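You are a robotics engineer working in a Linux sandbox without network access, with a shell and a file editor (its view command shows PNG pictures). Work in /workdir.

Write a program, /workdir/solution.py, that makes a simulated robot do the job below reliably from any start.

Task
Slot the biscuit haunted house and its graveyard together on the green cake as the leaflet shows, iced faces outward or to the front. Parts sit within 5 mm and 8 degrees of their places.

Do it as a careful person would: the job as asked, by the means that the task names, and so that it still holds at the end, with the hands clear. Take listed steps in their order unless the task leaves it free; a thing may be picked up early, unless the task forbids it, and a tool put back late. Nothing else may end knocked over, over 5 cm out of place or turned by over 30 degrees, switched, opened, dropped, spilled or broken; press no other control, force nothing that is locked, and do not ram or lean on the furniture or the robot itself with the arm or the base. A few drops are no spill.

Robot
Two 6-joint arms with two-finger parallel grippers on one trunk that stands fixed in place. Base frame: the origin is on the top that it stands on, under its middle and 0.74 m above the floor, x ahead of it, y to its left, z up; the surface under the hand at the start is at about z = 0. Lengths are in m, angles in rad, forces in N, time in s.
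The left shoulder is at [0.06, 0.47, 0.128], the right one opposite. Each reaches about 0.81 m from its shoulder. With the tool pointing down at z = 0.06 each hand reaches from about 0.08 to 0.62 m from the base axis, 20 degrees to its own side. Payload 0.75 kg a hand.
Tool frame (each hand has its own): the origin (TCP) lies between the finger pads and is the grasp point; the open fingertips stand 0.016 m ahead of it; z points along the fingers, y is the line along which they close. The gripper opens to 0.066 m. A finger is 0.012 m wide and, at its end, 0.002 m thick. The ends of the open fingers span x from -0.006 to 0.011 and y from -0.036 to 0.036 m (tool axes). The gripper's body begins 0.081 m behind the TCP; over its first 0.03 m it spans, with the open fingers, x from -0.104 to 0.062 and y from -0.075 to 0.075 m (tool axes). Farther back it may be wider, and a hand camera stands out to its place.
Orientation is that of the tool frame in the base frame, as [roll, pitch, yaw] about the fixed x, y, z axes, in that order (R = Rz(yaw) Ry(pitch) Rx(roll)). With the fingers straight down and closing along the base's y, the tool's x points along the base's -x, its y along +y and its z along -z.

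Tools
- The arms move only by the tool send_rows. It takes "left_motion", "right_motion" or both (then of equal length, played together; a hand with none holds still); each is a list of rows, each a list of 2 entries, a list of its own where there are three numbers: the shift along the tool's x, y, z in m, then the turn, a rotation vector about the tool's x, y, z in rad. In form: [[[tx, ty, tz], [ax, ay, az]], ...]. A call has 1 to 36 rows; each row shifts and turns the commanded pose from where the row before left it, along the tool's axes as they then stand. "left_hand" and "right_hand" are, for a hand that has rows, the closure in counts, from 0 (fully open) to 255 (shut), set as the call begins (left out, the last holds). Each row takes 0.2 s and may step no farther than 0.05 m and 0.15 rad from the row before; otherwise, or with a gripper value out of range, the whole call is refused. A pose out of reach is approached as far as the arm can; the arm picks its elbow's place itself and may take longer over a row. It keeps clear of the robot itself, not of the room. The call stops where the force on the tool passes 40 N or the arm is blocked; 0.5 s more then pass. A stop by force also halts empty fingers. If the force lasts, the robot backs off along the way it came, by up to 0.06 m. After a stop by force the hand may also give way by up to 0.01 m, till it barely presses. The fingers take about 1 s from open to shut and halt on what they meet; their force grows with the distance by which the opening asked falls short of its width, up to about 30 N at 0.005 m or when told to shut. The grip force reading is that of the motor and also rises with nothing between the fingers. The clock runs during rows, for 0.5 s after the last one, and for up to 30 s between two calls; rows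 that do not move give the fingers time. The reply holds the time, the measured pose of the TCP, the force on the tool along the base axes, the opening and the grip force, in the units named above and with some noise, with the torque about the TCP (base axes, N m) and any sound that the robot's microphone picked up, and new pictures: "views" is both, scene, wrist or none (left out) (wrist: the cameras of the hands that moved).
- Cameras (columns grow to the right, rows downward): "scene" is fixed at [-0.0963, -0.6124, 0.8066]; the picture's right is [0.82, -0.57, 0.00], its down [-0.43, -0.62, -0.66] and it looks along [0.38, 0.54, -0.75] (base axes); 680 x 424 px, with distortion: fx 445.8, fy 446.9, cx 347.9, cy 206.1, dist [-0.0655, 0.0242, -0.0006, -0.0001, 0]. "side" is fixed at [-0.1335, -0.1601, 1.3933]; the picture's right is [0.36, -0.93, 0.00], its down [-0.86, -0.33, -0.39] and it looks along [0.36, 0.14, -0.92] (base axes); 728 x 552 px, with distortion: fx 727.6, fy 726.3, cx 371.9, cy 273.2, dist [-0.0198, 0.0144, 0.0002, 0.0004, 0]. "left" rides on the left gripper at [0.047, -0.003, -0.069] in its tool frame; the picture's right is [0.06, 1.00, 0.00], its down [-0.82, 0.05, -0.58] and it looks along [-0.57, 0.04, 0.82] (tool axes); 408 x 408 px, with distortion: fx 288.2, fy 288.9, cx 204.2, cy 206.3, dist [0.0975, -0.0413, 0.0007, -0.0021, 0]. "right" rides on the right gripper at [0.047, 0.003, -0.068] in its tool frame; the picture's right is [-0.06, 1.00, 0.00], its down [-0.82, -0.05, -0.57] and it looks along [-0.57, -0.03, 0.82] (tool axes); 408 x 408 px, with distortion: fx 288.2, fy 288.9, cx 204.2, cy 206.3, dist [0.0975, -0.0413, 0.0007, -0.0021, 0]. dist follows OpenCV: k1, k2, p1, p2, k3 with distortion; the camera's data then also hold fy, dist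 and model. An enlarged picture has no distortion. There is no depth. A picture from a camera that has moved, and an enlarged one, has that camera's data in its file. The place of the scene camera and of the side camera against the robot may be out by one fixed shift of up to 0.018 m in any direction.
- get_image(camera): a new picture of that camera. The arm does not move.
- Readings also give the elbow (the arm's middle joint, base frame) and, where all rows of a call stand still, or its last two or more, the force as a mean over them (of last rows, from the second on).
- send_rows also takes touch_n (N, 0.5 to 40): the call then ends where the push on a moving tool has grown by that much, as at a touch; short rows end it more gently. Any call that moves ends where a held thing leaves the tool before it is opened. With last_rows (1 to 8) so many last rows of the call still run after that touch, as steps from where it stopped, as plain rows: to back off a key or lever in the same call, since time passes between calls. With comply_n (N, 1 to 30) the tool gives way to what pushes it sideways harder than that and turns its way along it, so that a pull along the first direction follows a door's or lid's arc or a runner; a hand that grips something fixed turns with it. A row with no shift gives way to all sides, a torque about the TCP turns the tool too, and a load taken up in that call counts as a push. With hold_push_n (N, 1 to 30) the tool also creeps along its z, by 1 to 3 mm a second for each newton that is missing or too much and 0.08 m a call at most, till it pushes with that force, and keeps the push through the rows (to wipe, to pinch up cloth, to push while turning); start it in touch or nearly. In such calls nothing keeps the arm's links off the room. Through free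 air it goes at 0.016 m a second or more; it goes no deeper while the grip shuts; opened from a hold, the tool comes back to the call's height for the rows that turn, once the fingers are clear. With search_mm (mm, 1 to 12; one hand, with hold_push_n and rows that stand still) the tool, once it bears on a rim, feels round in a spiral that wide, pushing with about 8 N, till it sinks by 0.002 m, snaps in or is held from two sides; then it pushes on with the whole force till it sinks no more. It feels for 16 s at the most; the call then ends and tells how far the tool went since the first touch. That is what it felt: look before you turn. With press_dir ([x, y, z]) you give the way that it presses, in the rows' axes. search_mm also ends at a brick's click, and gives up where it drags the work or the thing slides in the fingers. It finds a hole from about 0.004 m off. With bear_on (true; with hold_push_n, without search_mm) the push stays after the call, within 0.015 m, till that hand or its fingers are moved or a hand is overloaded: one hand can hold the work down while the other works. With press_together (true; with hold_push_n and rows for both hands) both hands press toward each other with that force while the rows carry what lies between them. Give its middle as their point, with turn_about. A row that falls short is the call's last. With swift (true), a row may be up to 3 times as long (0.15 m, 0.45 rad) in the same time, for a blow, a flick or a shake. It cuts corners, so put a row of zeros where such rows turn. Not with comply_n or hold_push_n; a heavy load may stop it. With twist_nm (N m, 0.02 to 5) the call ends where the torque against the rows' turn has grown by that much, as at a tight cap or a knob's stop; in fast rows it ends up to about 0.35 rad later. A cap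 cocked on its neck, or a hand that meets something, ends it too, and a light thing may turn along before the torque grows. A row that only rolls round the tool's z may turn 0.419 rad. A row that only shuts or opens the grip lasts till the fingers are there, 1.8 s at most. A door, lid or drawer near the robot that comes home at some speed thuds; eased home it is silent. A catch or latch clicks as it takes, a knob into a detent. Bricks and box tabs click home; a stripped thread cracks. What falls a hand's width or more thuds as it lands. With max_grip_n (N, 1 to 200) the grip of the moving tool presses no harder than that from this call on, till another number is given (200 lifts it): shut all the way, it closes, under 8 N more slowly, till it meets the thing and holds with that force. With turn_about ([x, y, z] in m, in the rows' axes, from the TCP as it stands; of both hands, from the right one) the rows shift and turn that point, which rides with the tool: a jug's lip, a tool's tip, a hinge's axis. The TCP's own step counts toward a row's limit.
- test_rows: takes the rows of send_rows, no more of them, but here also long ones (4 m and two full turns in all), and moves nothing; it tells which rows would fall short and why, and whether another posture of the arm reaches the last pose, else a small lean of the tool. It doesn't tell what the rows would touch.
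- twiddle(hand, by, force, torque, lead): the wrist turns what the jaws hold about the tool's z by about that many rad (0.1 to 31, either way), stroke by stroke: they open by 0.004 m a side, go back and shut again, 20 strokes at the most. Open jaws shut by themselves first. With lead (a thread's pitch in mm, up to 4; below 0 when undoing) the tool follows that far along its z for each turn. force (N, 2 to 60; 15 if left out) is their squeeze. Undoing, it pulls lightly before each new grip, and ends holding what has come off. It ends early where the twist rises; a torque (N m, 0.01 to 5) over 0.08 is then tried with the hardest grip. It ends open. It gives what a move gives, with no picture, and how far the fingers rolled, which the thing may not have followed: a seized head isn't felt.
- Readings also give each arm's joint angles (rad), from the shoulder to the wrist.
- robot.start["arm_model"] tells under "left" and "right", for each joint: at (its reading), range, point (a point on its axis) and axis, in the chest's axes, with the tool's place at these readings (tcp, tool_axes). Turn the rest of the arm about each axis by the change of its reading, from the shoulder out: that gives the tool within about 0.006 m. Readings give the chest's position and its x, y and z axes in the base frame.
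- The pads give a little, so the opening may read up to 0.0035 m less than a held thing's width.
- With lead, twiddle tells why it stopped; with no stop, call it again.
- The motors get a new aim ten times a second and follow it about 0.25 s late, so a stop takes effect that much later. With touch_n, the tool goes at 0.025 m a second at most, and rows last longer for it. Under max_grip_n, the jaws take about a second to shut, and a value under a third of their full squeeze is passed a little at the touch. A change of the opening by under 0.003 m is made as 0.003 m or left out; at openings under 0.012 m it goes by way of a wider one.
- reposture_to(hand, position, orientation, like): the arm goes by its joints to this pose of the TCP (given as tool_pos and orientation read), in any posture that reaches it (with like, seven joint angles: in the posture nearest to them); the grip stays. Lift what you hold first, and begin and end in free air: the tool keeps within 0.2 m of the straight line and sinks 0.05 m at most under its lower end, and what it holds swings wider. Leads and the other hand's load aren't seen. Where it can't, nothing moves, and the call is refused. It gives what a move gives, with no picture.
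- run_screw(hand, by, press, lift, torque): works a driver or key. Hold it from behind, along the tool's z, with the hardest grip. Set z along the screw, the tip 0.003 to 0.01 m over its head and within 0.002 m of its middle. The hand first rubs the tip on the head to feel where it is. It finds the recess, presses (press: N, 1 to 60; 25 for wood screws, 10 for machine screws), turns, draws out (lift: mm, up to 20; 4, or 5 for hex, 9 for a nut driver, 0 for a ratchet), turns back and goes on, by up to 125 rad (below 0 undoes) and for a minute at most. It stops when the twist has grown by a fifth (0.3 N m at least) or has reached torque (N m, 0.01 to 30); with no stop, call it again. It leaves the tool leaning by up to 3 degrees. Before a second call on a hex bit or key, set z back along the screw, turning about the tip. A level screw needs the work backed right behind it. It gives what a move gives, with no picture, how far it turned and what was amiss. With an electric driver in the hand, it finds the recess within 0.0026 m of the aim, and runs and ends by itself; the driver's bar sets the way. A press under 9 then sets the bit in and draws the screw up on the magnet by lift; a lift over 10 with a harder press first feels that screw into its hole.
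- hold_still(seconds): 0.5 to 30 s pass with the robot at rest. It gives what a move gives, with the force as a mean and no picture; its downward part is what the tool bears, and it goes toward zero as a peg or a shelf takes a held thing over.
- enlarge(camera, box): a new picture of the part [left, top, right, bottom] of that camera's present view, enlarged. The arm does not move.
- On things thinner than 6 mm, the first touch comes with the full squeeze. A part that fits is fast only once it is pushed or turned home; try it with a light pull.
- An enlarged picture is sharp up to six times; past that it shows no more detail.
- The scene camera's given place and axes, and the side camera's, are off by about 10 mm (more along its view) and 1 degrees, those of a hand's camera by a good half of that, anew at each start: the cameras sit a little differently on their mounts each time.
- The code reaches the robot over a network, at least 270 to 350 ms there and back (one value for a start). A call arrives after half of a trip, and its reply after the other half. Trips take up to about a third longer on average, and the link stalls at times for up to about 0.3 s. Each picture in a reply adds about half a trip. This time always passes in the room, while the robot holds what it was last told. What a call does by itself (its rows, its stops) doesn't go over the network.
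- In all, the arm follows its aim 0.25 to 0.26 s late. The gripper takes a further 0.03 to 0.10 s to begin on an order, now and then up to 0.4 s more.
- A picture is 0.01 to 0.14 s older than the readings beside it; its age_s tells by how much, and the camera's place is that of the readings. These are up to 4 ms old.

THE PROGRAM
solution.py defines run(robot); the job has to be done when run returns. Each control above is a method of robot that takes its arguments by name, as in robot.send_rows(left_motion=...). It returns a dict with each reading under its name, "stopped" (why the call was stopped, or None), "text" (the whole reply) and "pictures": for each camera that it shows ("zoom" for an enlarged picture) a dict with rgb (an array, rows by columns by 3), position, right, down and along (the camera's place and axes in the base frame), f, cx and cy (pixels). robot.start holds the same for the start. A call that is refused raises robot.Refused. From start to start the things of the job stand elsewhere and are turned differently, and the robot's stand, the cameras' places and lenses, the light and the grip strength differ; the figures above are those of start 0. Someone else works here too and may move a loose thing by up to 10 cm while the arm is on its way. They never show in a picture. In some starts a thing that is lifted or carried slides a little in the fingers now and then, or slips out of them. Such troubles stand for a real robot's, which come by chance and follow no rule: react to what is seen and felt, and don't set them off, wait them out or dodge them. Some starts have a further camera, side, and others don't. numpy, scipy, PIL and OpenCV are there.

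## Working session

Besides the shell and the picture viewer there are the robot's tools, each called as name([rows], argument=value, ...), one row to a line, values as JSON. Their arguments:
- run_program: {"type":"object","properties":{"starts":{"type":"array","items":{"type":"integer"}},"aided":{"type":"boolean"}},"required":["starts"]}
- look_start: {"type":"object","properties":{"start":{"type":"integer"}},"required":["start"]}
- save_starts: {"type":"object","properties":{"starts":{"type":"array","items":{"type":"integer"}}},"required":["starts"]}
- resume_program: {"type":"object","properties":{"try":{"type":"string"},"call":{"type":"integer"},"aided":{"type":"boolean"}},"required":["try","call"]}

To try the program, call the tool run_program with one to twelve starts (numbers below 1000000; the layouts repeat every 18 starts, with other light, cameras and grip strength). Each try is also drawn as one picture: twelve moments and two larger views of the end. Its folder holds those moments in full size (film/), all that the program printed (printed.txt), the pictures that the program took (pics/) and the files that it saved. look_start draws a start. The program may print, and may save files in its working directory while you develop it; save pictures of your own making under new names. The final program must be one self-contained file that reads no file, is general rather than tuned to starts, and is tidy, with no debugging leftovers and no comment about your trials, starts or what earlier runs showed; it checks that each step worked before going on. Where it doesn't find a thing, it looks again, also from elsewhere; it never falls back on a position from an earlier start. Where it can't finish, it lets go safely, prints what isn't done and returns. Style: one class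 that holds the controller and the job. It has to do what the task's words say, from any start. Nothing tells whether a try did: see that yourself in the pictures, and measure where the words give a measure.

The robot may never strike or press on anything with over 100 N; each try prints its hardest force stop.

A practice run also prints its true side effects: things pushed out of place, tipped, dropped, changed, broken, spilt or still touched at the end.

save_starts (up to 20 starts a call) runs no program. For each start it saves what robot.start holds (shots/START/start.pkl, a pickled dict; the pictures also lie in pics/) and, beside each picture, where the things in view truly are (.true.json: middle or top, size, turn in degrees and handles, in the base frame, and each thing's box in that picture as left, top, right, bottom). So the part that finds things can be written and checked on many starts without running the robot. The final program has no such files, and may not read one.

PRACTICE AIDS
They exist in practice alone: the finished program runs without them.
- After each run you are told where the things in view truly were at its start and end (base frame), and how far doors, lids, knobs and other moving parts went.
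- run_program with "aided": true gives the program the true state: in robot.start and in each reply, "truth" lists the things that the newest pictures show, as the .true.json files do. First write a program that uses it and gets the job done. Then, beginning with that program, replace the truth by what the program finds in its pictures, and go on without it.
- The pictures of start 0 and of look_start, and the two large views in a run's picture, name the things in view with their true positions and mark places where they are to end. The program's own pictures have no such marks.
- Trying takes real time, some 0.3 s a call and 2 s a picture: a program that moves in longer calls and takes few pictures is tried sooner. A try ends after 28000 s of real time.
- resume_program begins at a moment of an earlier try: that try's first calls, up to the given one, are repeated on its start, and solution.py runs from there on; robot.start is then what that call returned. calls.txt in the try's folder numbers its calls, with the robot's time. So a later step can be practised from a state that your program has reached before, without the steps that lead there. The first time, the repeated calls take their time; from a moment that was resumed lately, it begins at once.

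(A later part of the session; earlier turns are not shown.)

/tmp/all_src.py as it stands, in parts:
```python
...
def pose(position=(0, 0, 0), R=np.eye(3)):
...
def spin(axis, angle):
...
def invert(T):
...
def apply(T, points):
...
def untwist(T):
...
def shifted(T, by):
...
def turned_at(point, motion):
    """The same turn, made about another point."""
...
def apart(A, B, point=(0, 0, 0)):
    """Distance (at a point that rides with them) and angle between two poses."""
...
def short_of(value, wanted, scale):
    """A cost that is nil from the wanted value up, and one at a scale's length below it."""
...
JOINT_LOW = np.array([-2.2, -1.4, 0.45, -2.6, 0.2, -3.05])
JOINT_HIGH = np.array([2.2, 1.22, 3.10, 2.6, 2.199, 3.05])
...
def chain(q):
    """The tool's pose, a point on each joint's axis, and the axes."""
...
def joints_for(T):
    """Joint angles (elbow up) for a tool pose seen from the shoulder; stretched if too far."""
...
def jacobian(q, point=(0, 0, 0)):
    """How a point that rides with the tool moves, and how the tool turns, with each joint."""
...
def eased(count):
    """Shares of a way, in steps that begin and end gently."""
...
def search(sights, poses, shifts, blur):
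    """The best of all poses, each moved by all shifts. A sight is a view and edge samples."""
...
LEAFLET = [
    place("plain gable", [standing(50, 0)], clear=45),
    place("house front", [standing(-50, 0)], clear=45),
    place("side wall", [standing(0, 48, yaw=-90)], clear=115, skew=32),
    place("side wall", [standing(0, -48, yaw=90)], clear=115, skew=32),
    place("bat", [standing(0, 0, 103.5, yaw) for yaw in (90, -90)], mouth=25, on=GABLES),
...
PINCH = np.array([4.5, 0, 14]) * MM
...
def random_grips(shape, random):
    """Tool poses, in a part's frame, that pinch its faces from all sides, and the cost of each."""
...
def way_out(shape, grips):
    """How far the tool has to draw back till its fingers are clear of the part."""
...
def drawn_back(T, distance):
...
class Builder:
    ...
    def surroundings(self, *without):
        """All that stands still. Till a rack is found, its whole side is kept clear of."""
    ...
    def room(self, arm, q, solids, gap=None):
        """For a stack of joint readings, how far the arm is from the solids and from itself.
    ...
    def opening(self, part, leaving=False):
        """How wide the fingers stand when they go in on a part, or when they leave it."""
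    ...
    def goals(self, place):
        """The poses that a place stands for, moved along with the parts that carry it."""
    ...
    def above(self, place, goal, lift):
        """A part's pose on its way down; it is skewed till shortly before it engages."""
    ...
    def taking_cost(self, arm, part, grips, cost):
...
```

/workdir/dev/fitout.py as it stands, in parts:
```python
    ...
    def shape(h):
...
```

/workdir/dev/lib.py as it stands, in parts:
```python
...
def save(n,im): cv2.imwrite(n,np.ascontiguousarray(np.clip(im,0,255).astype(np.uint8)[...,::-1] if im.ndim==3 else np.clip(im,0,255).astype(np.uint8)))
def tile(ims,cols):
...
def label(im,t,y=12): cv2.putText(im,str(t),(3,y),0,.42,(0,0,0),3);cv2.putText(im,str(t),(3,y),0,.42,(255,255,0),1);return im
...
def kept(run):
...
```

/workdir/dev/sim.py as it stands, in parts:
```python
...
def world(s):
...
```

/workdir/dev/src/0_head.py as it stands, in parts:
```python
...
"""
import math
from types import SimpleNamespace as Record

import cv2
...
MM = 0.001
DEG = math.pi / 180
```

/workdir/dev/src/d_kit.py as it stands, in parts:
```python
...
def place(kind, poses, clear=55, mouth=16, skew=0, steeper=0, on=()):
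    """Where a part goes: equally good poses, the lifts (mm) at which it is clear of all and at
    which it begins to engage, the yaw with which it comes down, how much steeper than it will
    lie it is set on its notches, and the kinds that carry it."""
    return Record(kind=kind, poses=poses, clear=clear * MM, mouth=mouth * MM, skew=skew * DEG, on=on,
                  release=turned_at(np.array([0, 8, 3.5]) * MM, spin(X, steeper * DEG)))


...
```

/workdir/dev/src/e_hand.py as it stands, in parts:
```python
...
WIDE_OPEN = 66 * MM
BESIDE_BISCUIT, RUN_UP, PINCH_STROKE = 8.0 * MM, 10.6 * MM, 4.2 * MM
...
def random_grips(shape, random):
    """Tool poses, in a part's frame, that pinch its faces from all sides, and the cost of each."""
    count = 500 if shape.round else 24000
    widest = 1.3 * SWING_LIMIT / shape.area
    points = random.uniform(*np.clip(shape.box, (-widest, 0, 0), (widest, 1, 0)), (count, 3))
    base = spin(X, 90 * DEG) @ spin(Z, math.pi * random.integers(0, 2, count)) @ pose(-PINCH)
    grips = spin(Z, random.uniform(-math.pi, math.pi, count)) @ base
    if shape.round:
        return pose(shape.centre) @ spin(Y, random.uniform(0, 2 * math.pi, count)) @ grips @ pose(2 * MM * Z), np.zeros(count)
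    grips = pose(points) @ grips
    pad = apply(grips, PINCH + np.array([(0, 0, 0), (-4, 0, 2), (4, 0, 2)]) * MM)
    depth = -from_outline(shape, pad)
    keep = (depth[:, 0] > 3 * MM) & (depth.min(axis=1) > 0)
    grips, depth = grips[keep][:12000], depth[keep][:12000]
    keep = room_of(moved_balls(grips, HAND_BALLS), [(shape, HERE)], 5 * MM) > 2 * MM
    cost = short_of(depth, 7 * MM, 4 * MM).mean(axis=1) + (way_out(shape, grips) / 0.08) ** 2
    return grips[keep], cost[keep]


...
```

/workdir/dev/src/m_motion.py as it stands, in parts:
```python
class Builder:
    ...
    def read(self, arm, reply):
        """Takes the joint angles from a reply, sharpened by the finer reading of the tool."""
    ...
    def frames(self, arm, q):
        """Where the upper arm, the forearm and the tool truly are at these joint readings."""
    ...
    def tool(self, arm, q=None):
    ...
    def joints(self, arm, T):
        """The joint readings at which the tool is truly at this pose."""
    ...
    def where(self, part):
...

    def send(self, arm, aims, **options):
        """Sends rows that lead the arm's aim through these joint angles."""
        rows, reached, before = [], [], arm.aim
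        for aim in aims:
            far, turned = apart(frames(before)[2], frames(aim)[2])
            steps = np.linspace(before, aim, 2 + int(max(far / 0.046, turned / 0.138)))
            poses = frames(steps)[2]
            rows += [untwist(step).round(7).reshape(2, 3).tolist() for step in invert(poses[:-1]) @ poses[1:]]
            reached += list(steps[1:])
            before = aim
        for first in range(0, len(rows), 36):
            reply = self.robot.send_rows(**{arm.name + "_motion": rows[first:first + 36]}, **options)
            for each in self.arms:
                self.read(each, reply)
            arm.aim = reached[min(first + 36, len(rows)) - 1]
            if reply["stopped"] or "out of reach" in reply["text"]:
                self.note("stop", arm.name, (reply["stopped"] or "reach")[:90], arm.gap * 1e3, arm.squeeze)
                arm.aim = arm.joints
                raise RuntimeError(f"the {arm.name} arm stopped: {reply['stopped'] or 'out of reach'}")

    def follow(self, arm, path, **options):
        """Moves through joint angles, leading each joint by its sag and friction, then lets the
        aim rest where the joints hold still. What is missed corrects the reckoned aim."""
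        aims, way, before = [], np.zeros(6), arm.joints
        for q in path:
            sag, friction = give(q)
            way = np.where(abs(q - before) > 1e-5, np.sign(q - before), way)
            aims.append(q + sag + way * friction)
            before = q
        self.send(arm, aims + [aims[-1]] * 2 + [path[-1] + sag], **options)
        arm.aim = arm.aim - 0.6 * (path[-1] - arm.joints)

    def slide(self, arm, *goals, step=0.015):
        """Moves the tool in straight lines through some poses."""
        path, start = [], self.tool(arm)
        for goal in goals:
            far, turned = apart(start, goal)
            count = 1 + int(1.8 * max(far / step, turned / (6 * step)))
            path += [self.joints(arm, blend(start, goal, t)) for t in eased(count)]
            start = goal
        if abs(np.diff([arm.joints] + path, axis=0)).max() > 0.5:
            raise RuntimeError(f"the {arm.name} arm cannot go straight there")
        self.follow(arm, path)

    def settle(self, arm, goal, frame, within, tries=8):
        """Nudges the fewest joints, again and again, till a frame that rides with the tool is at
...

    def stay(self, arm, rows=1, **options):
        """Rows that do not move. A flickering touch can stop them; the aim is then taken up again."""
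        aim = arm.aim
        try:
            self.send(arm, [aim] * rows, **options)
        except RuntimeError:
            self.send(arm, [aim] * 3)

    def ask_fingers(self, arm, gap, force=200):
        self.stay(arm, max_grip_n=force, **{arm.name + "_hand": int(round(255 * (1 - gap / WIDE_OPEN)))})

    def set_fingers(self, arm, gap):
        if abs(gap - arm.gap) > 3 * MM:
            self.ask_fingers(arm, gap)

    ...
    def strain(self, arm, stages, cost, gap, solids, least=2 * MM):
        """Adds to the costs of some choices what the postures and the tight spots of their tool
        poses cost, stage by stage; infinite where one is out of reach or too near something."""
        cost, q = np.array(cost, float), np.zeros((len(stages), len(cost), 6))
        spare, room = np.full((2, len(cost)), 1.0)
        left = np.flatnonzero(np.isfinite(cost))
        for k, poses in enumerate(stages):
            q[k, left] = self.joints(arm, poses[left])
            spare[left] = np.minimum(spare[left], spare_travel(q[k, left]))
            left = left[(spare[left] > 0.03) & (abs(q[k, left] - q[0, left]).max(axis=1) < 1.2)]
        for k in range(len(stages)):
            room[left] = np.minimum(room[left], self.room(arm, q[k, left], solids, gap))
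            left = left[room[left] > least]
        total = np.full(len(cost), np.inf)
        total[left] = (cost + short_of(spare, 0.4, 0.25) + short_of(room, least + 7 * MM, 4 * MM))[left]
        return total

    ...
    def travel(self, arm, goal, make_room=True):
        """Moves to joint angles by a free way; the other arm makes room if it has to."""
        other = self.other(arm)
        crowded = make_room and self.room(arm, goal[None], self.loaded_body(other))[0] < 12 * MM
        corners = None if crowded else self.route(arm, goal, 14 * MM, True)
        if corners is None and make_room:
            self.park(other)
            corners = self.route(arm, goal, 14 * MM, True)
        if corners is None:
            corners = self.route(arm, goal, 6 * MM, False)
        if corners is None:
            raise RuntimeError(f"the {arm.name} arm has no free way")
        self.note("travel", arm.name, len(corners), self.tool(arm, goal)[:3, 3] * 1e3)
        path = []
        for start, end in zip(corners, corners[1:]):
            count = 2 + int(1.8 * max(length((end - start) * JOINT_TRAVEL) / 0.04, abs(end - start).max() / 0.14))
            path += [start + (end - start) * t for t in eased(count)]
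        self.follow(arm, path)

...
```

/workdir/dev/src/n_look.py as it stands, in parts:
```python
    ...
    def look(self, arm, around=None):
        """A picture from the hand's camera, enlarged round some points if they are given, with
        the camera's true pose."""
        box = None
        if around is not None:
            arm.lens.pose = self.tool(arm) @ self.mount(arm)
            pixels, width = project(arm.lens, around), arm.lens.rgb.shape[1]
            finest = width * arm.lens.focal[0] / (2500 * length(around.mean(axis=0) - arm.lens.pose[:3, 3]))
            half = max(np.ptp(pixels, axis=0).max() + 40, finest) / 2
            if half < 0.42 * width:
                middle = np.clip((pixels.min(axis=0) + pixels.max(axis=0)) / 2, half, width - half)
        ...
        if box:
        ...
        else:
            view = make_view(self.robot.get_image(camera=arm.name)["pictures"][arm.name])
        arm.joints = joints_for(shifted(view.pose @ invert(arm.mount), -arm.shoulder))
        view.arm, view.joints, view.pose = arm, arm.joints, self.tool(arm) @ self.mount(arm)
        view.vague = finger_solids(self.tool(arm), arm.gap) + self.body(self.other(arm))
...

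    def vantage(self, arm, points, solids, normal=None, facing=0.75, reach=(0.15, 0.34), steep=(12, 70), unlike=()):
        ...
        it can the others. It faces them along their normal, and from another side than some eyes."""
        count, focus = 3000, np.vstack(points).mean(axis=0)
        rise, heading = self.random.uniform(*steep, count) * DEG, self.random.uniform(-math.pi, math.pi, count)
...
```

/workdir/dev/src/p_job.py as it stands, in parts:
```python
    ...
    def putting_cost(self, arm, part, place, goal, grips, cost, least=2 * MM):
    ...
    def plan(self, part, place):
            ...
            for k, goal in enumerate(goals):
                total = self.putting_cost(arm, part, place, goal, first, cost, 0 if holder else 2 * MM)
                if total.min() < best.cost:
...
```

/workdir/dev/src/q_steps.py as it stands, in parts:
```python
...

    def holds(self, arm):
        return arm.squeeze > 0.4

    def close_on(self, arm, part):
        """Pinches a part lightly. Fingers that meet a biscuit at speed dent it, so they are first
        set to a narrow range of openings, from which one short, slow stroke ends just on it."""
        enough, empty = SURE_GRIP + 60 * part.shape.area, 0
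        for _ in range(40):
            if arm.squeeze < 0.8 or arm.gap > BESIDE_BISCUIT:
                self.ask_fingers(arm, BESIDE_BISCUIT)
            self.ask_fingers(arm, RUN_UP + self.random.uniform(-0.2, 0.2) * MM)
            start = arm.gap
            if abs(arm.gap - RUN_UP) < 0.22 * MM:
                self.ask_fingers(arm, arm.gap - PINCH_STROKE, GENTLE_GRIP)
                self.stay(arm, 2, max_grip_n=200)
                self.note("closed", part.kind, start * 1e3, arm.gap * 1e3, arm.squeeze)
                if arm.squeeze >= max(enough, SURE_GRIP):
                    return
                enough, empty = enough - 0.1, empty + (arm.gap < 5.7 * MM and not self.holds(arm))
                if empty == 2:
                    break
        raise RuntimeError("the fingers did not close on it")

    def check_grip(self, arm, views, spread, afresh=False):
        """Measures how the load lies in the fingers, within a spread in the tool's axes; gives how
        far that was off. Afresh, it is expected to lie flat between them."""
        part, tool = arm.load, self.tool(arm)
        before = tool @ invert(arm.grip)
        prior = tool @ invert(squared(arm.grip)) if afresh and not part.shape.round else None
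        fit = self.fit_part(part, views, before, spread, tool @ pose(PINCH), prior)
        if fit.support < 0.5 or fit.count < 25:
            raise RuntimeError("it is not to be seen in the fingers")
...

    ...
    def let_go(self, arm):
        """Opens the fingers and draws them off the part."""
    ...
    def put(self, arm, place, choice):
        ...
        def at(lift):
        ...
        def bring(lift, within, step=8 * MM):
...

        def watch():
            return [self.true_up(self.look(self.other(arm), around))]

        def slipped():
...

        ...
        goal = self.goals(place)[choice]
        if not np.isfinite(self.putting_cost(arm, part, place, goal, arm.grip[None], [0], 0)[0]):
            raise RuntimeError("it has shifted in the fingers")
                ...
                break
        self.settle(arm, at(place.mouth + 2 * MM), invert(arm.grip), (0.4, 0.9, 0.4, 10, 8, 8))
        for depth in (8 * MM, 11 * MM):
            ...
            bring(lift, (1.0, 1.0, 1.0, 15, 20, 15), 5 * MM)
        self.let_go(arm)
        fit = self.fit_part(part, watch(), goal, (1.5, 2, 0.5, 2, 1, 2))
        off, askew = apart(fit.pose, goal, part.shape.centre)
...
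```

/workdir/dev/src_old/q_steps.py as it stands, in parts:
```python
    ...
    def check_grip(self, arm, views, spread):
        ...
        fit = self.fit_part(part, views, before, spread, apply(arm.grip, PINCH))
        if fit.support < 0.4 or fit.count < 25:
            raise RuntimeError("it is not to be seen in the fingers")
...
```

```bash
cd /workdir/dev; cat > c12.py <<'E'
from lib import *
for s in ('040_start20','040_start26'):
    D=[d for d in pickle.load(open(f'/workdir/runs/{s}/play.pkl','rb')) if 'q0' in d]
    for n in range(3):
        d=np.array([x['q']-x['q0'] for x in D if x['tag'][0]==n])*1e3
        e=np.array([untwist(invert(chain(x['q0'])[0])@chain(x['q'])[0]) for x in D if x['tag'][0]==n])*1e3
        print(s,n,len(d),'joint mean',d.mean(0),'sd',d.std(0),'tool mean',e.mean(0),'sd',e.std(0))
E
python c12.py
```

```text
040_start20 0 26 joint mean [-2.22  0.6  -1.28  2.64 -0.85 -2.03] sd [0.4  0.46 0.69 0.57 0.69 0.57] tool mean [-0.64  0.01 -0.1  -2.83  0.35  0.94] sd [0.16 0.14 0.15 0.55 0.59 0.62]
040_start20 1 26 joint mean [-0.05  0.22 -0.46 -0.09  1.04  0.78] sd [0.39 0.45 0.63 0.43 0.8  0.46] tool mean [ 0.09  0.04 -0.05 -0.57  0.57  0.83] sd [0.14 0.12 0.18 0.52 0.52 0.39]
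040_start20 2 5 joint mean [-1.05  0.48 -1.03  1.96  2.13 -2.05] sd [0.66 0.68 0.41 0.94 0.58 0.78] tool mean [-0.06 -0.06 -0.06 -1.35  0.53  0.36] sd [0.06 0.29 0.17 0.64 0.45 0.53]
040_start26 0 26 joint mean [-1.71 -1.13  0.77 -0.36 -0.66 -1.51] sd [0.45 0.56 0.83 0.43 0.96 0.64] tool mean [-0.46 -0.66 -0.22 -0.36 -0.96  0.13] sd [0.19 0.19 0.13 0.5  0.68 0.58]
040_start26 1 25 joint mean [-0.76  0.4  -1.32  0.71  0.37 -0.83] sd [0.43 0.52 0.74 0.42 0.43 0.57] tool mean [-0.03 -0.33 -0.2  -0.05 -0.85  0.11] sd [0.16 0.17 0.13 0.35 0.45 0.49]
040_start26 2 4 joint mean [-1.99 -0.75 -0.68  1.36  0.94 -2.99] sd [0.4  0.41 0.27 1.12 0.47 1.38] tool mean [-0.23 -0.63 -0.4   0.51 -0.75 -0.38] sd [0.13 0.1  0.13 0.45 0.33 0.24]
```

```bash
cd /workdir/dev; rm -rf src_old; cp -r src src_old; python - <<'E'
import re
def sub(f,a,b,n=1):
    s=open('src/'+f).read(); assert s.count(a)>=1,(f,a); open('src/'+f,'w').write(s.replace(a,b) if n==0 else s.replace(a,b,n))
def between(f,a,b,new):
    s=open('src/'+f).read(); i=s.index(a); j=s.index(b,i); open('src/'+f,'w').write(s[:i]+new+s[j:])
sub('0_head.py','import math\n','import math\nimport re\n')
between('m_motion.py','    def send(self','    def follow(self','''    def holds(self, arm):
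        return arm.squeeze > 0.4

    def send(self, arm, aims, alarms=15, **options):
        """Sends rows that lead the arm's aim through these joint angles. A light pinch can be
        taken for a lost one; the rows then go on, as long as the fingers still feel their load."""
        steps = [arm.aim]
        for aim in aims:
            far, turned = apart(frames(steps[-1])[2], frames(aim)[2])
            steps += list(np.linspace(steps[-1], aim, 2 + int(max(far / 0.046, turned / 0.138)))[1:])
        poses = frames(np.array(steps))[2]
        rows = [untwist(step).round(7).reshape(2, 3).tolist() for step in invert(poses[:-1]) @ poses[1:]]
        for first in range(0, len(rows), 36):
            reply = self.robot.send_rows(**{arm.name + "_motion": rows[first:first + 36]}, **options)
            for each in self.arms:
                self.read(each, reply)
            stop = reply["stopped"] or ("out of reach" if "out of reach" in reply["text"] else "")
            arm.aim = arm.joints if reply["stopped"] else steps[min(first + 36, len(rows))]
            self.note("stop", arm.name, stop[:60], [(each.gap * 1e3, each.squeeze) for each in self.arms]) if stop else 0
            if any(each.load and not self.holds(each) for each in self.arms):
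                raise RuntimeError("it has slipped out of the fingers")
            row = re.search(r"row (\\d+).*left the tool", stop)
            if row and alarms:
                return self.send(arm, steps[first + int(row[1]):] + steps[-1:], alarms - 1)
            if stop:
                raise RuntimeError(f"the {arm.name} arm stopped: {stop}")

''')
between('m_motion.py','    def stay(self','    def set_fingers(','''    def ask_fingers(self, arm, gap, force=200):
        self.send(arm, [arm.aim], max_grip_n=force, **{arm.name + "_hand": int(round(255 * (1 - gap / WIDE_OPEN)))})

''')
sub('m_motion.py','''        if abs(np.diff([arm.joints] + path, axis=0)).max() > 0.5:
            raise RuntimeError(f"the {arm.name} arm cannot go straight there")
        self.follow(arm, path)
''','''        if abs(np.diff([arm.joints] + path, axis=0)).max() > 0.5:
            raise RuntimeError(f"the {arm.name} arm cannot go straight there")
        needed = abs(path - arm.joints).max(axis=0) > 0.0015
        self.follow(arm, np.where(needed, path, arm.joints))
''')
sub('m_motion.py','''(spare[left] > 0.03)''','''(spare[left] > 0.03 * (least > 0))''')
sub('m_motion.py','''self.note("travel", arm.name, len(corners), self.tool(arm, goal)[:3, 3] * 1e3)''','''self.note("travel", arm.name, (self.tool(arm, corners[1:])[:, :3, 3] * 1e3).round().astype(int).tolist())''')
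sub('n_look.py','''        arm.joints = joints_for(shifted(view.pose @ invert(arm.mount), -arm.shoulder))
''','')
sub('n_look.py','count, focus = 3000, np.vstack(points).mean(axis=0)','count, focus = 3000, points[0].mean(axis=0)')
sub('q_steps.py','''    def holds(self, arm):
        return arm.squeeze > 0.4

''','')
sub('q_steps.py','for _ in range(40):','for attempt in range(40):')
sub('q_steps.py','''            if abs(arm.gap - RUN_UP) < 0.22 * MM:''','''            self.note("missed", start * 1e3) if abs(arm.gap - RUN_UP) >= (0.22 + 0.01 * attempt) * MM else 0
            if abs(arm.gap - RUN_UP) < (0.22 + 0.01 * attempt) * MM:''')
sub('q_steps.py','self.stay(arm, 2, max_grip_n=200)','self.send(arm, [arm.aim] * 2, max_grip_n=200)')
sub('q_steps.py','fit.support < 0.5 or fit.count < 25','fit.support < 0.4 or fit.count < 25')
sub('q_steps.py','self.putting_cost(arm, part, place, goal, arm.grip[None], [0], 0)','self.putting_cost(arm, part, place, goal, arm.grip[None], [0], -1.5 * MM)')
sub('p_job.py','0 if holder else 2 * MM','-1.5 * MM if holder else 2 * MM')
between('q_steps.py','        self.settle(arm, at(place.mouth + 2 * MM)','        self.let_go(arm)\n        fit =','''        foot = invert(arm.grip)
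        entry = self.joints(arm, at(place.mouth - 1 * MM))
        rise = np.eye(6)[1] / jacobian(entry + arm.errors[:6], foot[:3, 3])[2, 1]
        self.settle(arm, self.tool(arm, entry + 3.2 * MM * rise), foot, (0.4, 0.9, 0.4, 10, 8, 8))
        for depth in (5.5 * MM, 7 * MM):
            drop = place.mouth - depth - height()
            self.follow(arm, [arm.joints + t * drop * rise for t in eased(4)])
            blocked = slipped()
            self.note("found", untwist(invert(goal @ place.release) @ self.where(part)) * 1e3)
            if height() < place.mouth - (1.8 if blocked else 3) * MM:
                break
            if blocked:
                raise RuntimeError("it does not go in")
        for _ in range(3 + int(place.mouth / 0.02)):
            if height() < 2.5 * MM and (part.shape.round or apart(self.where(part), goal @ place.release)[1] < 2 * DEG):
                break
            bring(max(height() - 0.022, 1 * MM), (1.0, 1.0, 1.0, 15, 15, 15), 5 * MM)
            slipped()
            self.note("found", untwist(invert(goal @ place.release) @ self.where(part)) * 1e3)
        if height() > place.mouth - 3 * MM:
            raise RuntimeError("it does not go in")
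''')
sub('q_steps.py','''        def watch():''','''        def height():
            return (self.where(part) - goal @ place.release)[2, 3]

        def watch():''')
sub('d_kit.py','release=turned_at(np.array([0, 8, 3.5]) * MM, spin(X, steeper * DEG)))','release=pose(1.3 * MM * Z * bool(steeper)) @ turned_at(np.array([0, 8, 3.5]) * MM, spin(X, steeper * DEG)))')
sub('e_hand.py','''(-4, 0, 2), (4, 0, 2)''','''(-6, 0, 2), (6, 0, 2)''')
sub('e_hand.py','''(depth[:, 0] > 3 * MM) & (depth.min(axis=1) > 0)''','''(depth[:, 0] > 3.5 * MM) & (depth.min(axis=1) > 0)''')
sub('e_hand.py','''short_of(depth, 7 * MM, 4 * MM).mean(axis=1)''','''short_of(depth, np.array([12, 9, 9]) * MM, 4 * MM).mean(axis=1)''')
E
./build.sh x5.py; (time python t4.py all 0 3) 2>&1
```

```text
1688 /workdir/solution.py
layout 0 [0.38 0.04]
  plain gable  right   0.3 [  1. 118.] -47 0.3s
  house front  left    0.4 [  0. 118.] 24 0.3s
  side wall    left    0.2 [-1. 70.] -5 1.9s
  side wall    left   11.5 [17. 70.] -52 HAND [-4. 79.] 14 [ 0.37 -0.05  0.07] 0.5s
  bat          right   3.1 [11. 44.] -52 0.3s
  roof         right   1.8 [ 3. 75.] -65 1.3s
  roof         right   0.9 [-1. 83.] 39 0.3s
  split tree   left    9.4 [-17.  65.] 16 HAND [19. 68.] -53 [ 0.22 -0.03  0.07] 0.3s
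  pointed tree left    7.2 [ 1. 82.] -32 HAND [-15.  46.] 68 [ 0.19 -0.04  0.06] 0.6s
  gravestone   left    8.4 [-6. 31.] 34 HAND [10. 46.] -64 [ 0.25 -0.14  0.07] 4.7s
   gravestone FAIL
  gravestone   left    0.2 [ 1. 42.] 20 0.3s
  pumpkin      right   1.3 [ 0. 26.] 15 0.1s
  ghost        left    2.8 [-4. 43.] 62 0.3s
  fence        left    2.8 [-5. 30.] 49 1.6s
  fence        right   1.4 [-1. 28.] -12 0.2s
layout 3 [0.34 0.07]
  plain gable  right   0.3 [  1. 118.] -47 0.3s
  house front  left    0.3 [ -0. 118.] 38 0.4s
  side wall    left    0.2 [-0. 69.] -3 1.8s
  side wall    left    1.3 [-3. 53.] 4 0.4s
  bat          right   3.5 [ 5. 53.] -61 0.3s
  roof         right   9.1 [-4. 60.] 42 HAND [ 7. 83.] -36 [ 0.24 -0.09  0.06] 2.6s
  roof         right   1.2 [ 0. 80.] 41 0.3s
  split tree   left    3.0 [18. 63.] 25 0.1s
  pointed tree left    2.9 [17. 48.] -50 0.2s
   gravestone FAIL
  gravestone   left   10.8 [12. 37.] -49 HAND [-8. 48.] 20 [ 0.27 -0.1   0.08] 2.6s
  gravestone   left    2.2 [ 1. 40.] 8 0.3s
  pumpkin      right   1.3 [-0. 26.] -11 0.3s
   ghost FAIL
  fence        left    3.2 [-3. 31.] 50 1.5s
  fence        right   1.5 [ 1. 29.] -14 0.3s

real	0m32.426s
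user	0m40.621s
sys	0m0.887s
```

```bash
cd /workdir/dev; cat > t6.py <<'E'
from sim import *
def why(b,arm,stages,gap,solids,ok=None):
    n=len(stages[0]);ok=np.ones(n,bool) if ok is None else ok.copy();out=[int(ok.sum())]
    q=np.array([b.joints(arm,T) for T in stages])
    for j in range(6):
        good=(np.minimum(q-JOINT_LOW,JOINT_HIGH-q)[...,j]>.03).all(0); 
        if (ok&~good).any(): ok&=good;out.append(f'j{j}:{ok.sum()}')
    ok&=(abs(q-q[0]).max(axis=(0,2))<1.2);out.append(f'jump:{ok.sum()}')
    for name,S in (('self',[]),('things',solids)):
      for k in range(len(stages)):
        i=np.flatnonzero(ok)
        if len(i): ok[i]=b.room(arm,q[k,i],S,gap)>2*MM
        out.append(f'{name}{k}:{ok.sum()}')
    return ok,' '.join(map(str,out))
if __name__=='__main__':
  for s in map(int,sys.argv[1:]):
    b=world(s);print('layout',s,b.cake[:2,3],b.left.shoulder)
    for place in LEAFLET:
        if place.kind in('gravestone','ghost'):
          for part in [p for p in b.parts if p.kind==place.kind and not p.place]:
            G,c=random_grips(part.shape,b.random);out=way_out(part.shape,G);arm=b.left;T=part.pose@G
            ok,t=why(b,arm,[T,drawn_back(T,out),drawn_back(T,out/2),shifted(T,.05*Z)],b.opening(part),b.surroundings(part));print(part.kind,part.pose[:2,3],t)
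            goal=b.goals(place)[0];T=goal@G
            st=[T,drawn_back(T,out),drawn_back(T,out/2)]+[b.above(place,goal,l)@G for l in np.linspace(place.clear,place.mouth+8*MM,3)]
            print('      direct',why(b,arm,st,.014,b.surroundings(part),ok)[1])
          print('      right',why(b,b.right,st,.014,b.surroundings(part))[1])
        part=[p for p in b.parts if p.kind==place.kind and not p.place][0]
        part.pose=b.cake@place.poses[0];part.place=place;part.rack=None
E
python t6.py 3
```

```text
layout 3 [0.34 0.07] [0.06 0.47 0.13]
gravestone [0.2 0.5] 11781 j1:8084 j4:7917 j5:6687 jump:6687 self0:3187 self1:3019 self2:3016 self3:2855 things0:51 things1:23 things2:23 things3:23
      direct 23 jump:23 self0:23 self1:23 self2:23 self3:23 self4:23 self5:23 things0:3 things1:3 things2:3 things3:3 things4:3 things5:3
gravestone [0.19 0.44] 11750 j1:8245 j5:6614 jump:6614 self0:1185 self1:1184 self2:1184 self3:1030 things0:5 things1:5 things2:5 things3:5
      direct 5 j1:0 jump:0 self0:0 self1:0 self2:0 self3:0 self4:0 self5:0 things0:0 things1:0 things2:0 things3:0 things4:0 things5:0
gravestone [0.17 0.38] 11746 j1:8262 j4:8137 j5:6817 jump:6817 self0:3142 self1:2990 self2:2990 self3:2824 things0:919 things1:839 things2:839 things3:771
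      direct 771 j1:114 j2:0 jump:0 self0:0 self1:0 self2:0 self3:0 self4:0 self5:0 things0:0 things1:0 things2:0 things3:0 things4:0 things5:0
      right 11746 j1:5174 j2:4942 j4:4892 j5:4285 jump:4285 self0:4251 self1:4160 self2:4160 self3:4153 self4:4153 self5:4153 things0:552 things1:548 things2:548 things3:548 things4:548 things5:548
gravestone [0.19 0.44] 11511 j1:8072 j5:6463 jump:6463 self0:1133 self1:1133 self2:1133 self3:970 things0:2 things1:2 things2:2 things3:2
      direct 2 j1:0 jump:0 self0:0 self1:0 self2:0 self3:0 self4:0 self5:0 things0:0 things1:0 things2:0 things3:0 things4:0 things5:0
gravestone [0.17 0.38] 11663 j1:8146 j4:7999 j5:6753 jump:6753 self0:3130 self1:2965 self2:2965 self3:2808 things0:984 things1:904 things2:904 things3:832
      direct 832 j1:27 j2:0 jump:0 self0:0 self1:0 self2:0 self3:0 self4:0 self5:0 things0:0 things1:0 things2:0 things3:0 things4:0 things5:0
      right 11663 j1:5532 j2:5452 j4:5210 j5:4620 jump:4620 self0:4480 self1:4355 self2:4355 self3:4349 self4:4349 self5:4349 things0:1251 things1:1251 things2:1251 things3:1251 things4:1251 things5:1251
gravestone [0.17 0.38] 11742 j1:8219 j4:8086 j5:6827 jump:6827 self0:3168 self1:3000 self2:3000 self3:2826 things0:932 things1:869 things2:869 things3:800
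      direct 800 j1:73 j2:0 jump:0 self0:0 self1:0 self2:0 self3:0 self4:0 self5:0 things0:0 things1:0 things2:0 things3:0 things4:0 things5:0
      right 11742 j1:5513 j2:5437 j4:5043 j5:4390 jump:4390 self0:4296 self1:4164 self2:4164 self3:4159 self4:4159 self5:4159 things0:1618 things1:1618 things2:1614 things3:1614 things4:1614 things5:1614
ghost [0.16 0.32] 8415 j1:5702 j4:5128 j5:4708 jump:4708 self0:2686 self1:2357 self2:2356 self3:2329 things0:1260 things1:998 things2:998 things3:944
      direct 944 j1:936 j2:927 j4:772 jump:772 self0:685 self1:628 self2:628 self3:621 self4:621 self5:621 things0:0 things1:0 things2:0 things3:0 things4:0 things5:0
      right 8415 j1:3011 j2:2538 j3:1722 jump:1722 self0:1722 self1:1722 self2:1722 self3:1722 self4:1722 self5:1722 things0:0 things1:0 things2:0 things3:0 things4:0 things5:0
```

```bash
cd /workdir/dev; cat > t7.py <<'E'
from t6 import *
kind=sys.argv[1]
for s in map(int,sys.argv[2:]):
    b=world(s);print('layout',s,b.cake[:2,3])
    for place in LEAFLET:
        part=[p for p in b.parts if p.kind==place.kind and not p.place][-1]
        if place.kind==kind:
            G,c=random_grips(part.shape,b.random);ang=np.degrees(np.arctan2(G[:,0,2],-G[:,1,2]));flip=G[:,2,1]>0
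            def show(n,cost):
                ok=np.isfinite(cost)
                if ok.any(): print('   ',n,*[np.histogram(ang[ok&(flip==f)],np.arange(-105,106,15))[0] for f in (0,1)],round(cost.min(),1),(apply(G[cost.argmin()],PINCH)[:2]*1e3).round(),round(ang[cost.argmin()]))
                else: print('   ',n,'none')
            for arm in b.arms: show('take '+arm.name,b.taking_cost(arm,part,G,c))
            for arm in b.arms: show(f'put '+arm.name,b.putting_cost(arm,part,place,b.goals(place)[0],G,c))
        part.pose=b.cake@place.poses[0];part.place=place;part.rack=None
E
python t7.py ghost 0 3 7 10
```

```text
layout 0 [0.38 0.04]
    take left [  0   0   0  46 109 126 119 138 105 112 118  49   0   0] [  0   0   0   0  93 127 124  92  90 132  37   0   0   0] 0.2 [ 1. 49.] -45
    take right [ 0  0  0 36  3  0  0  0  0  0  0  0  0  0] [  0  24 112 100   0   0   0   0   0   0   0   0   0   0] 0.7 [ 2. 48.] -50
    put left [ 0  0  0  0  0  0  0  0  0  1 14 30  2  0] [0 0 0 0 0 0 0 0 0 6 3 0 0 0] 2.0 [-8. 45.] 68
    put right none
layout 3 [0.34 0.07]
    take left [  0   0   8 105 109 126 117  11  23   0   0   0   0   0] [  0   0   0  51 115 127 113   0  20   0   0   0   0   0] 0.2 [ 1. 49.] -45
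    take right none
    put left [ 0  0  0  0  0  0  0  0  0  1 14 31  2  0] [0 0 0 0 0 0 0 0 0 6 3 0 0 0] 2.0 [-8. 47.] 70
    put right none
layout 7 [0.36 0.07]
    take left [  0   0   0  38 109 126 119 138 131 131 118  49   0   0] [  0   0   0   0  89 127 124  92 116 140  37   0   0   0] 0.2 [ 1. 49.] -45
    take right [ 0  0  0 11  0  0  0  0  0  0  0  0  0  0] [ 0  0  6 59  0  0  0  0  0  0  0  0  0  0] 0.6 [ 2. 56.] -60
    put left [ 0  0  0  0  0  0  0  0  0  1 14 19  0  0] [0 0 0 0 0 0 0 0 0 6 3 0 0 0] 2.3 [-8. 51.] 66
    put right none
layout 10 [0.32 0.05]
    take left [  0   0   0   0   0  76 119 138 131 131 118  49   0   0] [  0   0   0   0  84 127 124  92 116 140  37   0   0   0] 0.3 [-2. 49.] 37
    take right none
    put left [ 0  0  0  0  0  0  0  0  0  1 14 29  2  0] [0 0 0 0 0 0 0 0 0 6 3 0 0 0] 2.2 [-8. 45.] 68
    put right none
```

```bash
cd /workdir/dev; python - <<'E'
from lib import *
ims=[]
for s in range(18):
    th={t['name']:t for c in('side','scene') if os.path.exists(f'/workdir/shots/{s}/pics/000_{c}.true.json') for t in json.load(open(f'/workdir/shots/{s}/pics/000_{c}.true.json'))['things']}
    t=[t for n,t in th.items() if 'pump' in n]
    print(s,[(x['name'],x['centre'],x.get('size'),x.get('yaw'),x.get('tilt')) for x in t], os.listdir(f'/workdir/shots/{s}/pics').__len__())
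    im=cv2.imread(f'/workdir/shots/{s}/pics/000_scene.png')[...,::-1]
    ims.append(label(cv2.resize(im[120:,300:],None,fx=.8,fy=.8),s))
save('/tmp/a.png',tile(ims,5))
E
```

```text
0 [('sugar pumpkin', [0.304, -0.503, 0.023], [0.032, 0.032, 0.045], -19.0, 0)] 12
1 [('sugar pumpkin', [0.179, -0.164, 0.023], [0.032, 0.032, 0.045], -27.0, 0)] 12
2 [('sugar pumpkin', [0.552, -0.148, 0.023], [0.032, 0.032, 0.045], 56.0, 0)] 12
3 [('sugar pumpkin', [0.015, -0.194, 0.023], [0.032, 0.032, 0.045], -13.0, 0)] 12
4 [('sugar pumpkin', [0.225, -0.46, 0.023], [0.032, 0.032, 0.045], 39.0, 0)] 12
5 [('sugar pumpkin', [0.562, -0.306, 0.023], [0.032, 0.032, 0.045], 15.0, 0)] 12
6 [('sugar pumpkin', [0.252, -0.434, 0.023], [0.032, 0.032, 0.045], 173.0, 0)] 12
7 [('sugar pumpkin', [0.052, -0.099, 0.023], [0.032, 0.032, 0.045], 41.0, 0)] 12
8 [('sugar pumpkin', [0.241, -0.376, 0.018], [0.032, 0.032, 0.045], 147.0, 137)] 12
9 [('sugar pumpkin', [0.164, -0.022, 0.023], [0.032, 0.032, 0.045], -71.0, 0)] 12
10 [('sugar pumpkin', [0.097, -0.108, 0.023], [0.032, 0.032, 0.045], -31.0, 0)] 12
11 [('sugar pumpkin', [0.081, -0.192, 0.023], [0.032, 0.032, 0.045], -122.0, 0)] 12
12 [('sugar pumpkin', [0.05, -0.143, 0.023], [0.032, 0.032, 0.045], 106.0, 0)] 12
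13 [('sugar pumpkin', [0.332, -0.349, 0.023], [0.032, 0.032, 0.045], -36.0, 0)] 12
14 [('sugar pumpkin', [0.553, -0.242, 0.023], [0.032, 0.032, 0.045], -162.0, 0)] 12
15 [('sugar pumpkin', [0.069, -0.161, 0.023], [0.032, 0.032, 0.045], 105.0, 0)] 12
16 [('sugar pumpkin', [0.319, -0.308, 0.012], [0.032, 0.032, 0.045], 38.0, 66)] 12
17 [('sugar pumpkin', [0.133, -0.326, 0.023], [0.032, 0.032, 0.045], 157.0, 0)] 12
```

View /tmp/a.png

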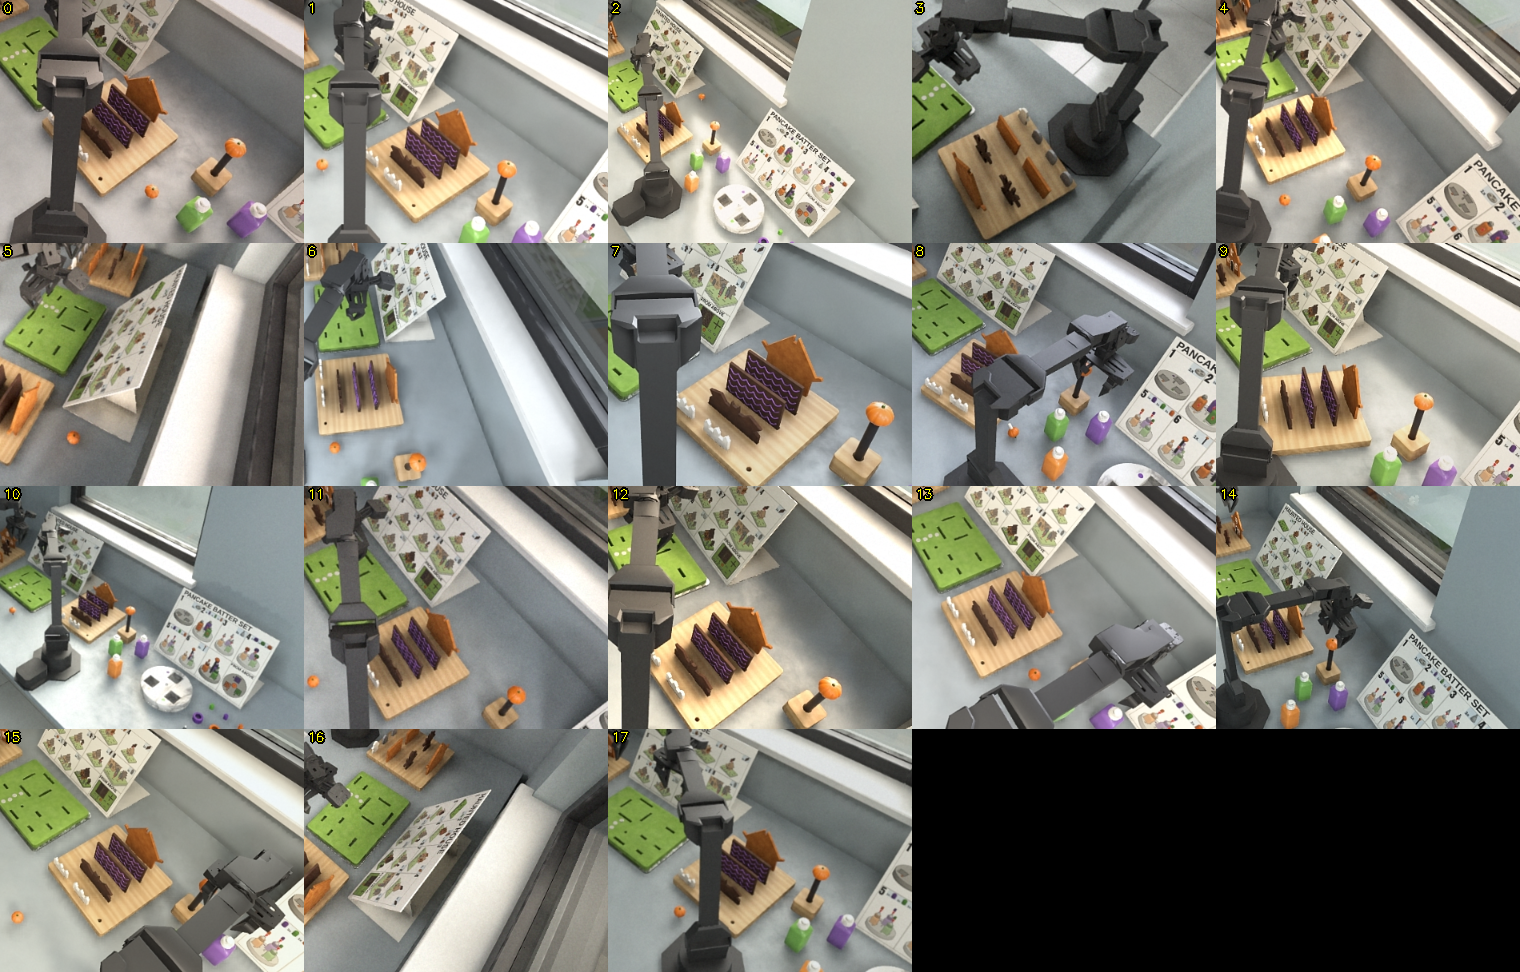

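```bash
cd /workdir/dev; ls -d ../runs/014*; ls ../runs/014*/ ../runs/014*/pics | head -60; cat ../runs/014*/printed.txt | head -30; sed -n '/^def run/,$p' ../runs/014*/solution.py | head -70
```

```text
../runs/014_start0
../runs/014_start0/:
calls.txt
film
film.png
keep.pkl
log.txt
pics
printed.txt
solution.py

../runs/014_start0/pics:
000_left.json
000_left.png
000_right.json
000_right.png
000_scene.json
000_scene.png
000_side.json
000_side.png
006_left.json
006_left.png
009_left.json
009_left.png
011_left.json
011_left.png
014_left.json
014_left.png
020_right.json
020_right.png
023_right.json
023_right.png
025_right.json
025_right.png
028_right.json
028_right.png
039_right.json
039_right.png
048_right.json
048_right.png
051_zoom.json
051_zoom.png
052_right.json
052_right.png
054_right.json
054_right.png
055_left.json
055_left.png
058_right.json
058_right.png
059_left.json
059_left.png
061_right.json
061_right.png
062_left.json
062_left.png
088_right.json
088_right.png
095_right.json
095_right.png
097_zoom.json
def run(robot):
    b = make(robot); fast(b); truth = things(robot)
    for arm, c in ((b.left, (.33, .345, .02)), (b.right, (.345, -.32, .02))):
        c = np.array(c)
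        for off in ((-.12, -.2 * arm.side, .24), (-.05, -.02 * arm.side, .3), (-.17, -.05 * arm.side, .24), (.0, -.2 * arm.side, .22)):
            for roll in (0, 30, -30, 60, -60, 90, -90):
                O = aimpose(b, arm, c + off, c, roll, 12); q = b.joints(arm, O)
                if within_reach(q) and q[1] > -.45: break
            else: continue
            jgo(b, arm, O); keep('rack', b.look(arm), side=arm.side)
        park(b, arm)
    holder, obs, s = b.right, b.left, -1
    spot = np.array([.3, -.09, .29]); b.last_view = make_view(robot.start['pictures'][obs.name])
    jgo(b, obs, aimpose(b, obs, spot + (0, .25, -.03), spot + (0, 0, -.04)))
    done = set()
    for t in truth:
        c = np.array(t['centre']) - (.004, 0, 0)
        if c[1] * s < 0 or t['name'] in done: continue
        done.add(t['name']); top = t['centre'][2] + t['size'][2] / 2
        deep = .012 if 'gable' in t['name'] else .006 if 'bat' in t['name'] else -.002 if 'roof' in t['name'] else .002 if 'pump' in t['name'] else .008
        G = tl((c[0], c[1], top - deep), t['yaw'] + 180 if 'pump' not in t['name'] else 0); op = .05 if 'pump' in t['name'] else .022
        b.set_fingers(holder, op)
        jgo(b, holder, shifted(G, (.27 - G[2, 3]) * Z)); b.slide(holder, shifted(G, .04 * Z)); b.settle(holder, shifted(G, .04 * Z), within=(1, 1, 2, 10, 10, 10))
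        keep('above', b.look(holder), name=t['name'], truth=t)
        b.slide(holder, G, step=.01); b.settle(holder, G, within=(1, 1, 1, 10, 10, 10))
        b.set_fingers(holder, 0, force=3, rows=3); G = b.tool(holder)
        b.note('grip', t['name'], holder.gap, b.robot.last[holder.name + '_grasp_force'])
        b.slide(holder, shifted(G, .025 * Z), step=.006); b.slide(holder, shifted(G, (.28 - G[2, 3]) * Z))
        keep('own', b.look(holder), name=t['name'], tool=b.tool(holder))
        jgo(b, holder, tl(spot, 0))
        b.note('carried', holder.gap)
        zoom(b, obs, spot + (0, 0, deep - t['size'][2] / 2), max(90, max(t['size']) * 1150 + 50), 'part', name=t['name'], tool=b.tool(holder), grasp=G, truth=t)
        keep('own', b.look(holder), name=t['name'], tool=b.tool(holder))
        if 'roof' in t['name'] or 'gable' in t['name']:
            for p, r in ((25, 0), (-25, 0), (0, 30), (0, -30), (0, 0)):
                if not within_reach(b.joints(holder, tl(spot + (0, -.02, 0), 0, p, r))): continue
                jgo(b, holder, tl(spot + (0, -.02, 0), 0, p, r)); b.note('tilted', p, r, holder.gap)
                keep('tilt', b.look(holder), name=t['name'], tool=b.tool(holder)); keep('tilt', b.look(obs), name=t['name'], tool=b.tool(holder))
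        jgo(b, holder, shifted(G, (.28 - G[2, 3]) * Z)); b.slide(holder, shifted(G, .02 * Z))
        b.settle(holder, shifted(G, .02 * Z), (0, 0, top - deep))
        b.slide(holder, shifted(G, .004 * Z), step=.004)
        b.note('back', (b.tool(holder)[:3, 3] - G[:3, 3]) * 1e3, b.robot.last[holder.name + '_force'])
        b.set_fingers(holder, op); b.slide(holder, shifted(G, .04 * Z), step=.01); b.slide(holder, shifted(G, (.27 - G[2, 3]) * Z))
```

```bash
cd /workdir/dev; grep -i -A3 pump ../runs/014*/log.txt | cut -c1-150; python - <<'E'
import pickle,cv2,numpy as np,types
from lib import *
ims=[]
for d in kept('014'):
    if 'pump' in d.get('name',''):
        print(d['tag'],d.get('call'));im=d['view'].rgb
        ims.append(cv2.resize(im,(500,500),interpolation=cv2.INTER_CUBIC))
save('/tmp/a.png',tile(ims,4))
E
```

```text
126 grip sugar pumpkin 0.0238 1.5
130 carried 0.0246
134 settle right 0 [-1.92  1.23 -1.46  4.86  9.36  4.52]
135 settle right 1 [ 0.   -0.34 -1.13 -1.34  2.5  -3.6 ]
above None
own None
part None
own None
```

View /tmp/a.png

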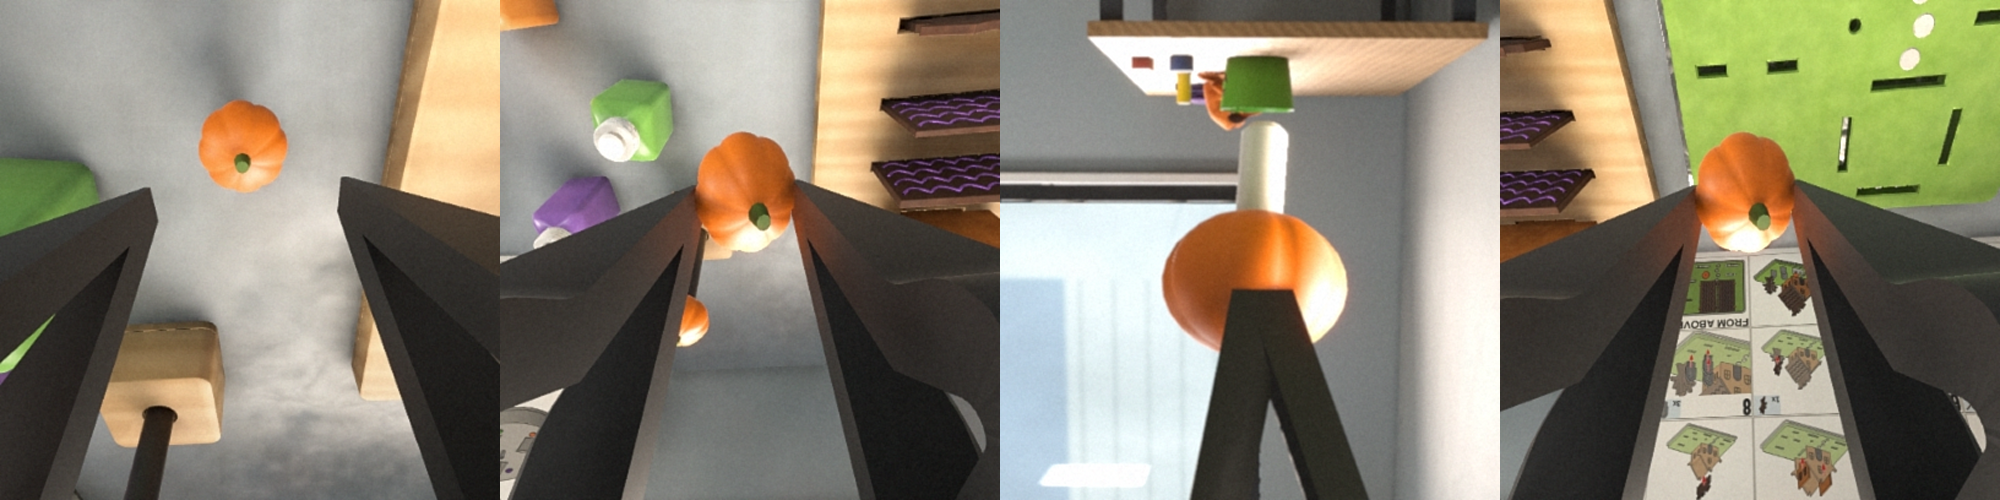

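```bash
cd /workdir/dev; python - <<'E'
from lib import *
# colour of the pumpkin and of the other things in the fixed cameras
rows=[]
ims=[]
for s in range(18):
  for c in ('scene','side'):
    f=f'/workdir/shots/{s}/pics/000_{c}'
    if not os.path.exists(f+'.true.json'): continue
    T=json.load(open(f+'.true.json'))['things'];im=cv2.imread(f+'.png')[...,::-1].astype(float)
    for t in T:
        if 'pump' in t['name']:
            l,tp,r,b=map(int,t['box']);cx,cy=(l+r)//2,(tp+b)//2
            crop=cv2.copyMakeBorder(im,30,30,30,30,0)[cy:cy+60,cx:cx+60];ims.append(label(cv2.resize(crop.astype(np.uint8),(150,150),interpolation=cv2.INTER_CUBIC),f'{s}{c}'))
            p=im[cy-2:cy+1,cx-1:cx+2].reshape(-1,3);p=p[np.argmax(p[:,0]-p[:,2])];print(s,c,p,end=' | ')
save('/tmp/a.png',tile(ims,9))
E
```

```text
0 scene [236. 130.  57.] | 0 side [232. 155.  87.] | 1 scene [255. 177. 101.] | 1 side [237. 153.  78.] | 2 scene [242. 134.  53.] | 2 side [235. 128.  60.] | 3 scene [214. 122.  58.] | 3 side [255. 166.  92.] | 4 scene [255. 158.  75.] | 4 side [250. 140.  54.] | 5 scene [223. 129.  61.] | 5 side [233. 121.  58.] | 6 scene [231. 143.  64.] | 6 side [239. 158.  91.] | 7 scene [238. 161.  95.] | 7 side [221. 129.  59.] | 8 scene [223. 121.  57.] | 8 side [227. 135.  65.] | 9 scene [254. 153.  76.] | 9 side [226. 155.  78.] | 10 scene [229. 136.  64.] | 10 side [255. 150.  65.] | 11 scene [255. 160.  83.] | 11 side [243. 135.  54.] | 12 scene [255. 162.  73.] | 12 side [254. 153.  69.] | 13 scene [233. 128.  58.] | 13 side [230. 109.  44.] | Traceback (most recent call last):
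  File "<stdin>", line 12, in <module>
KeyError: 'box'
```

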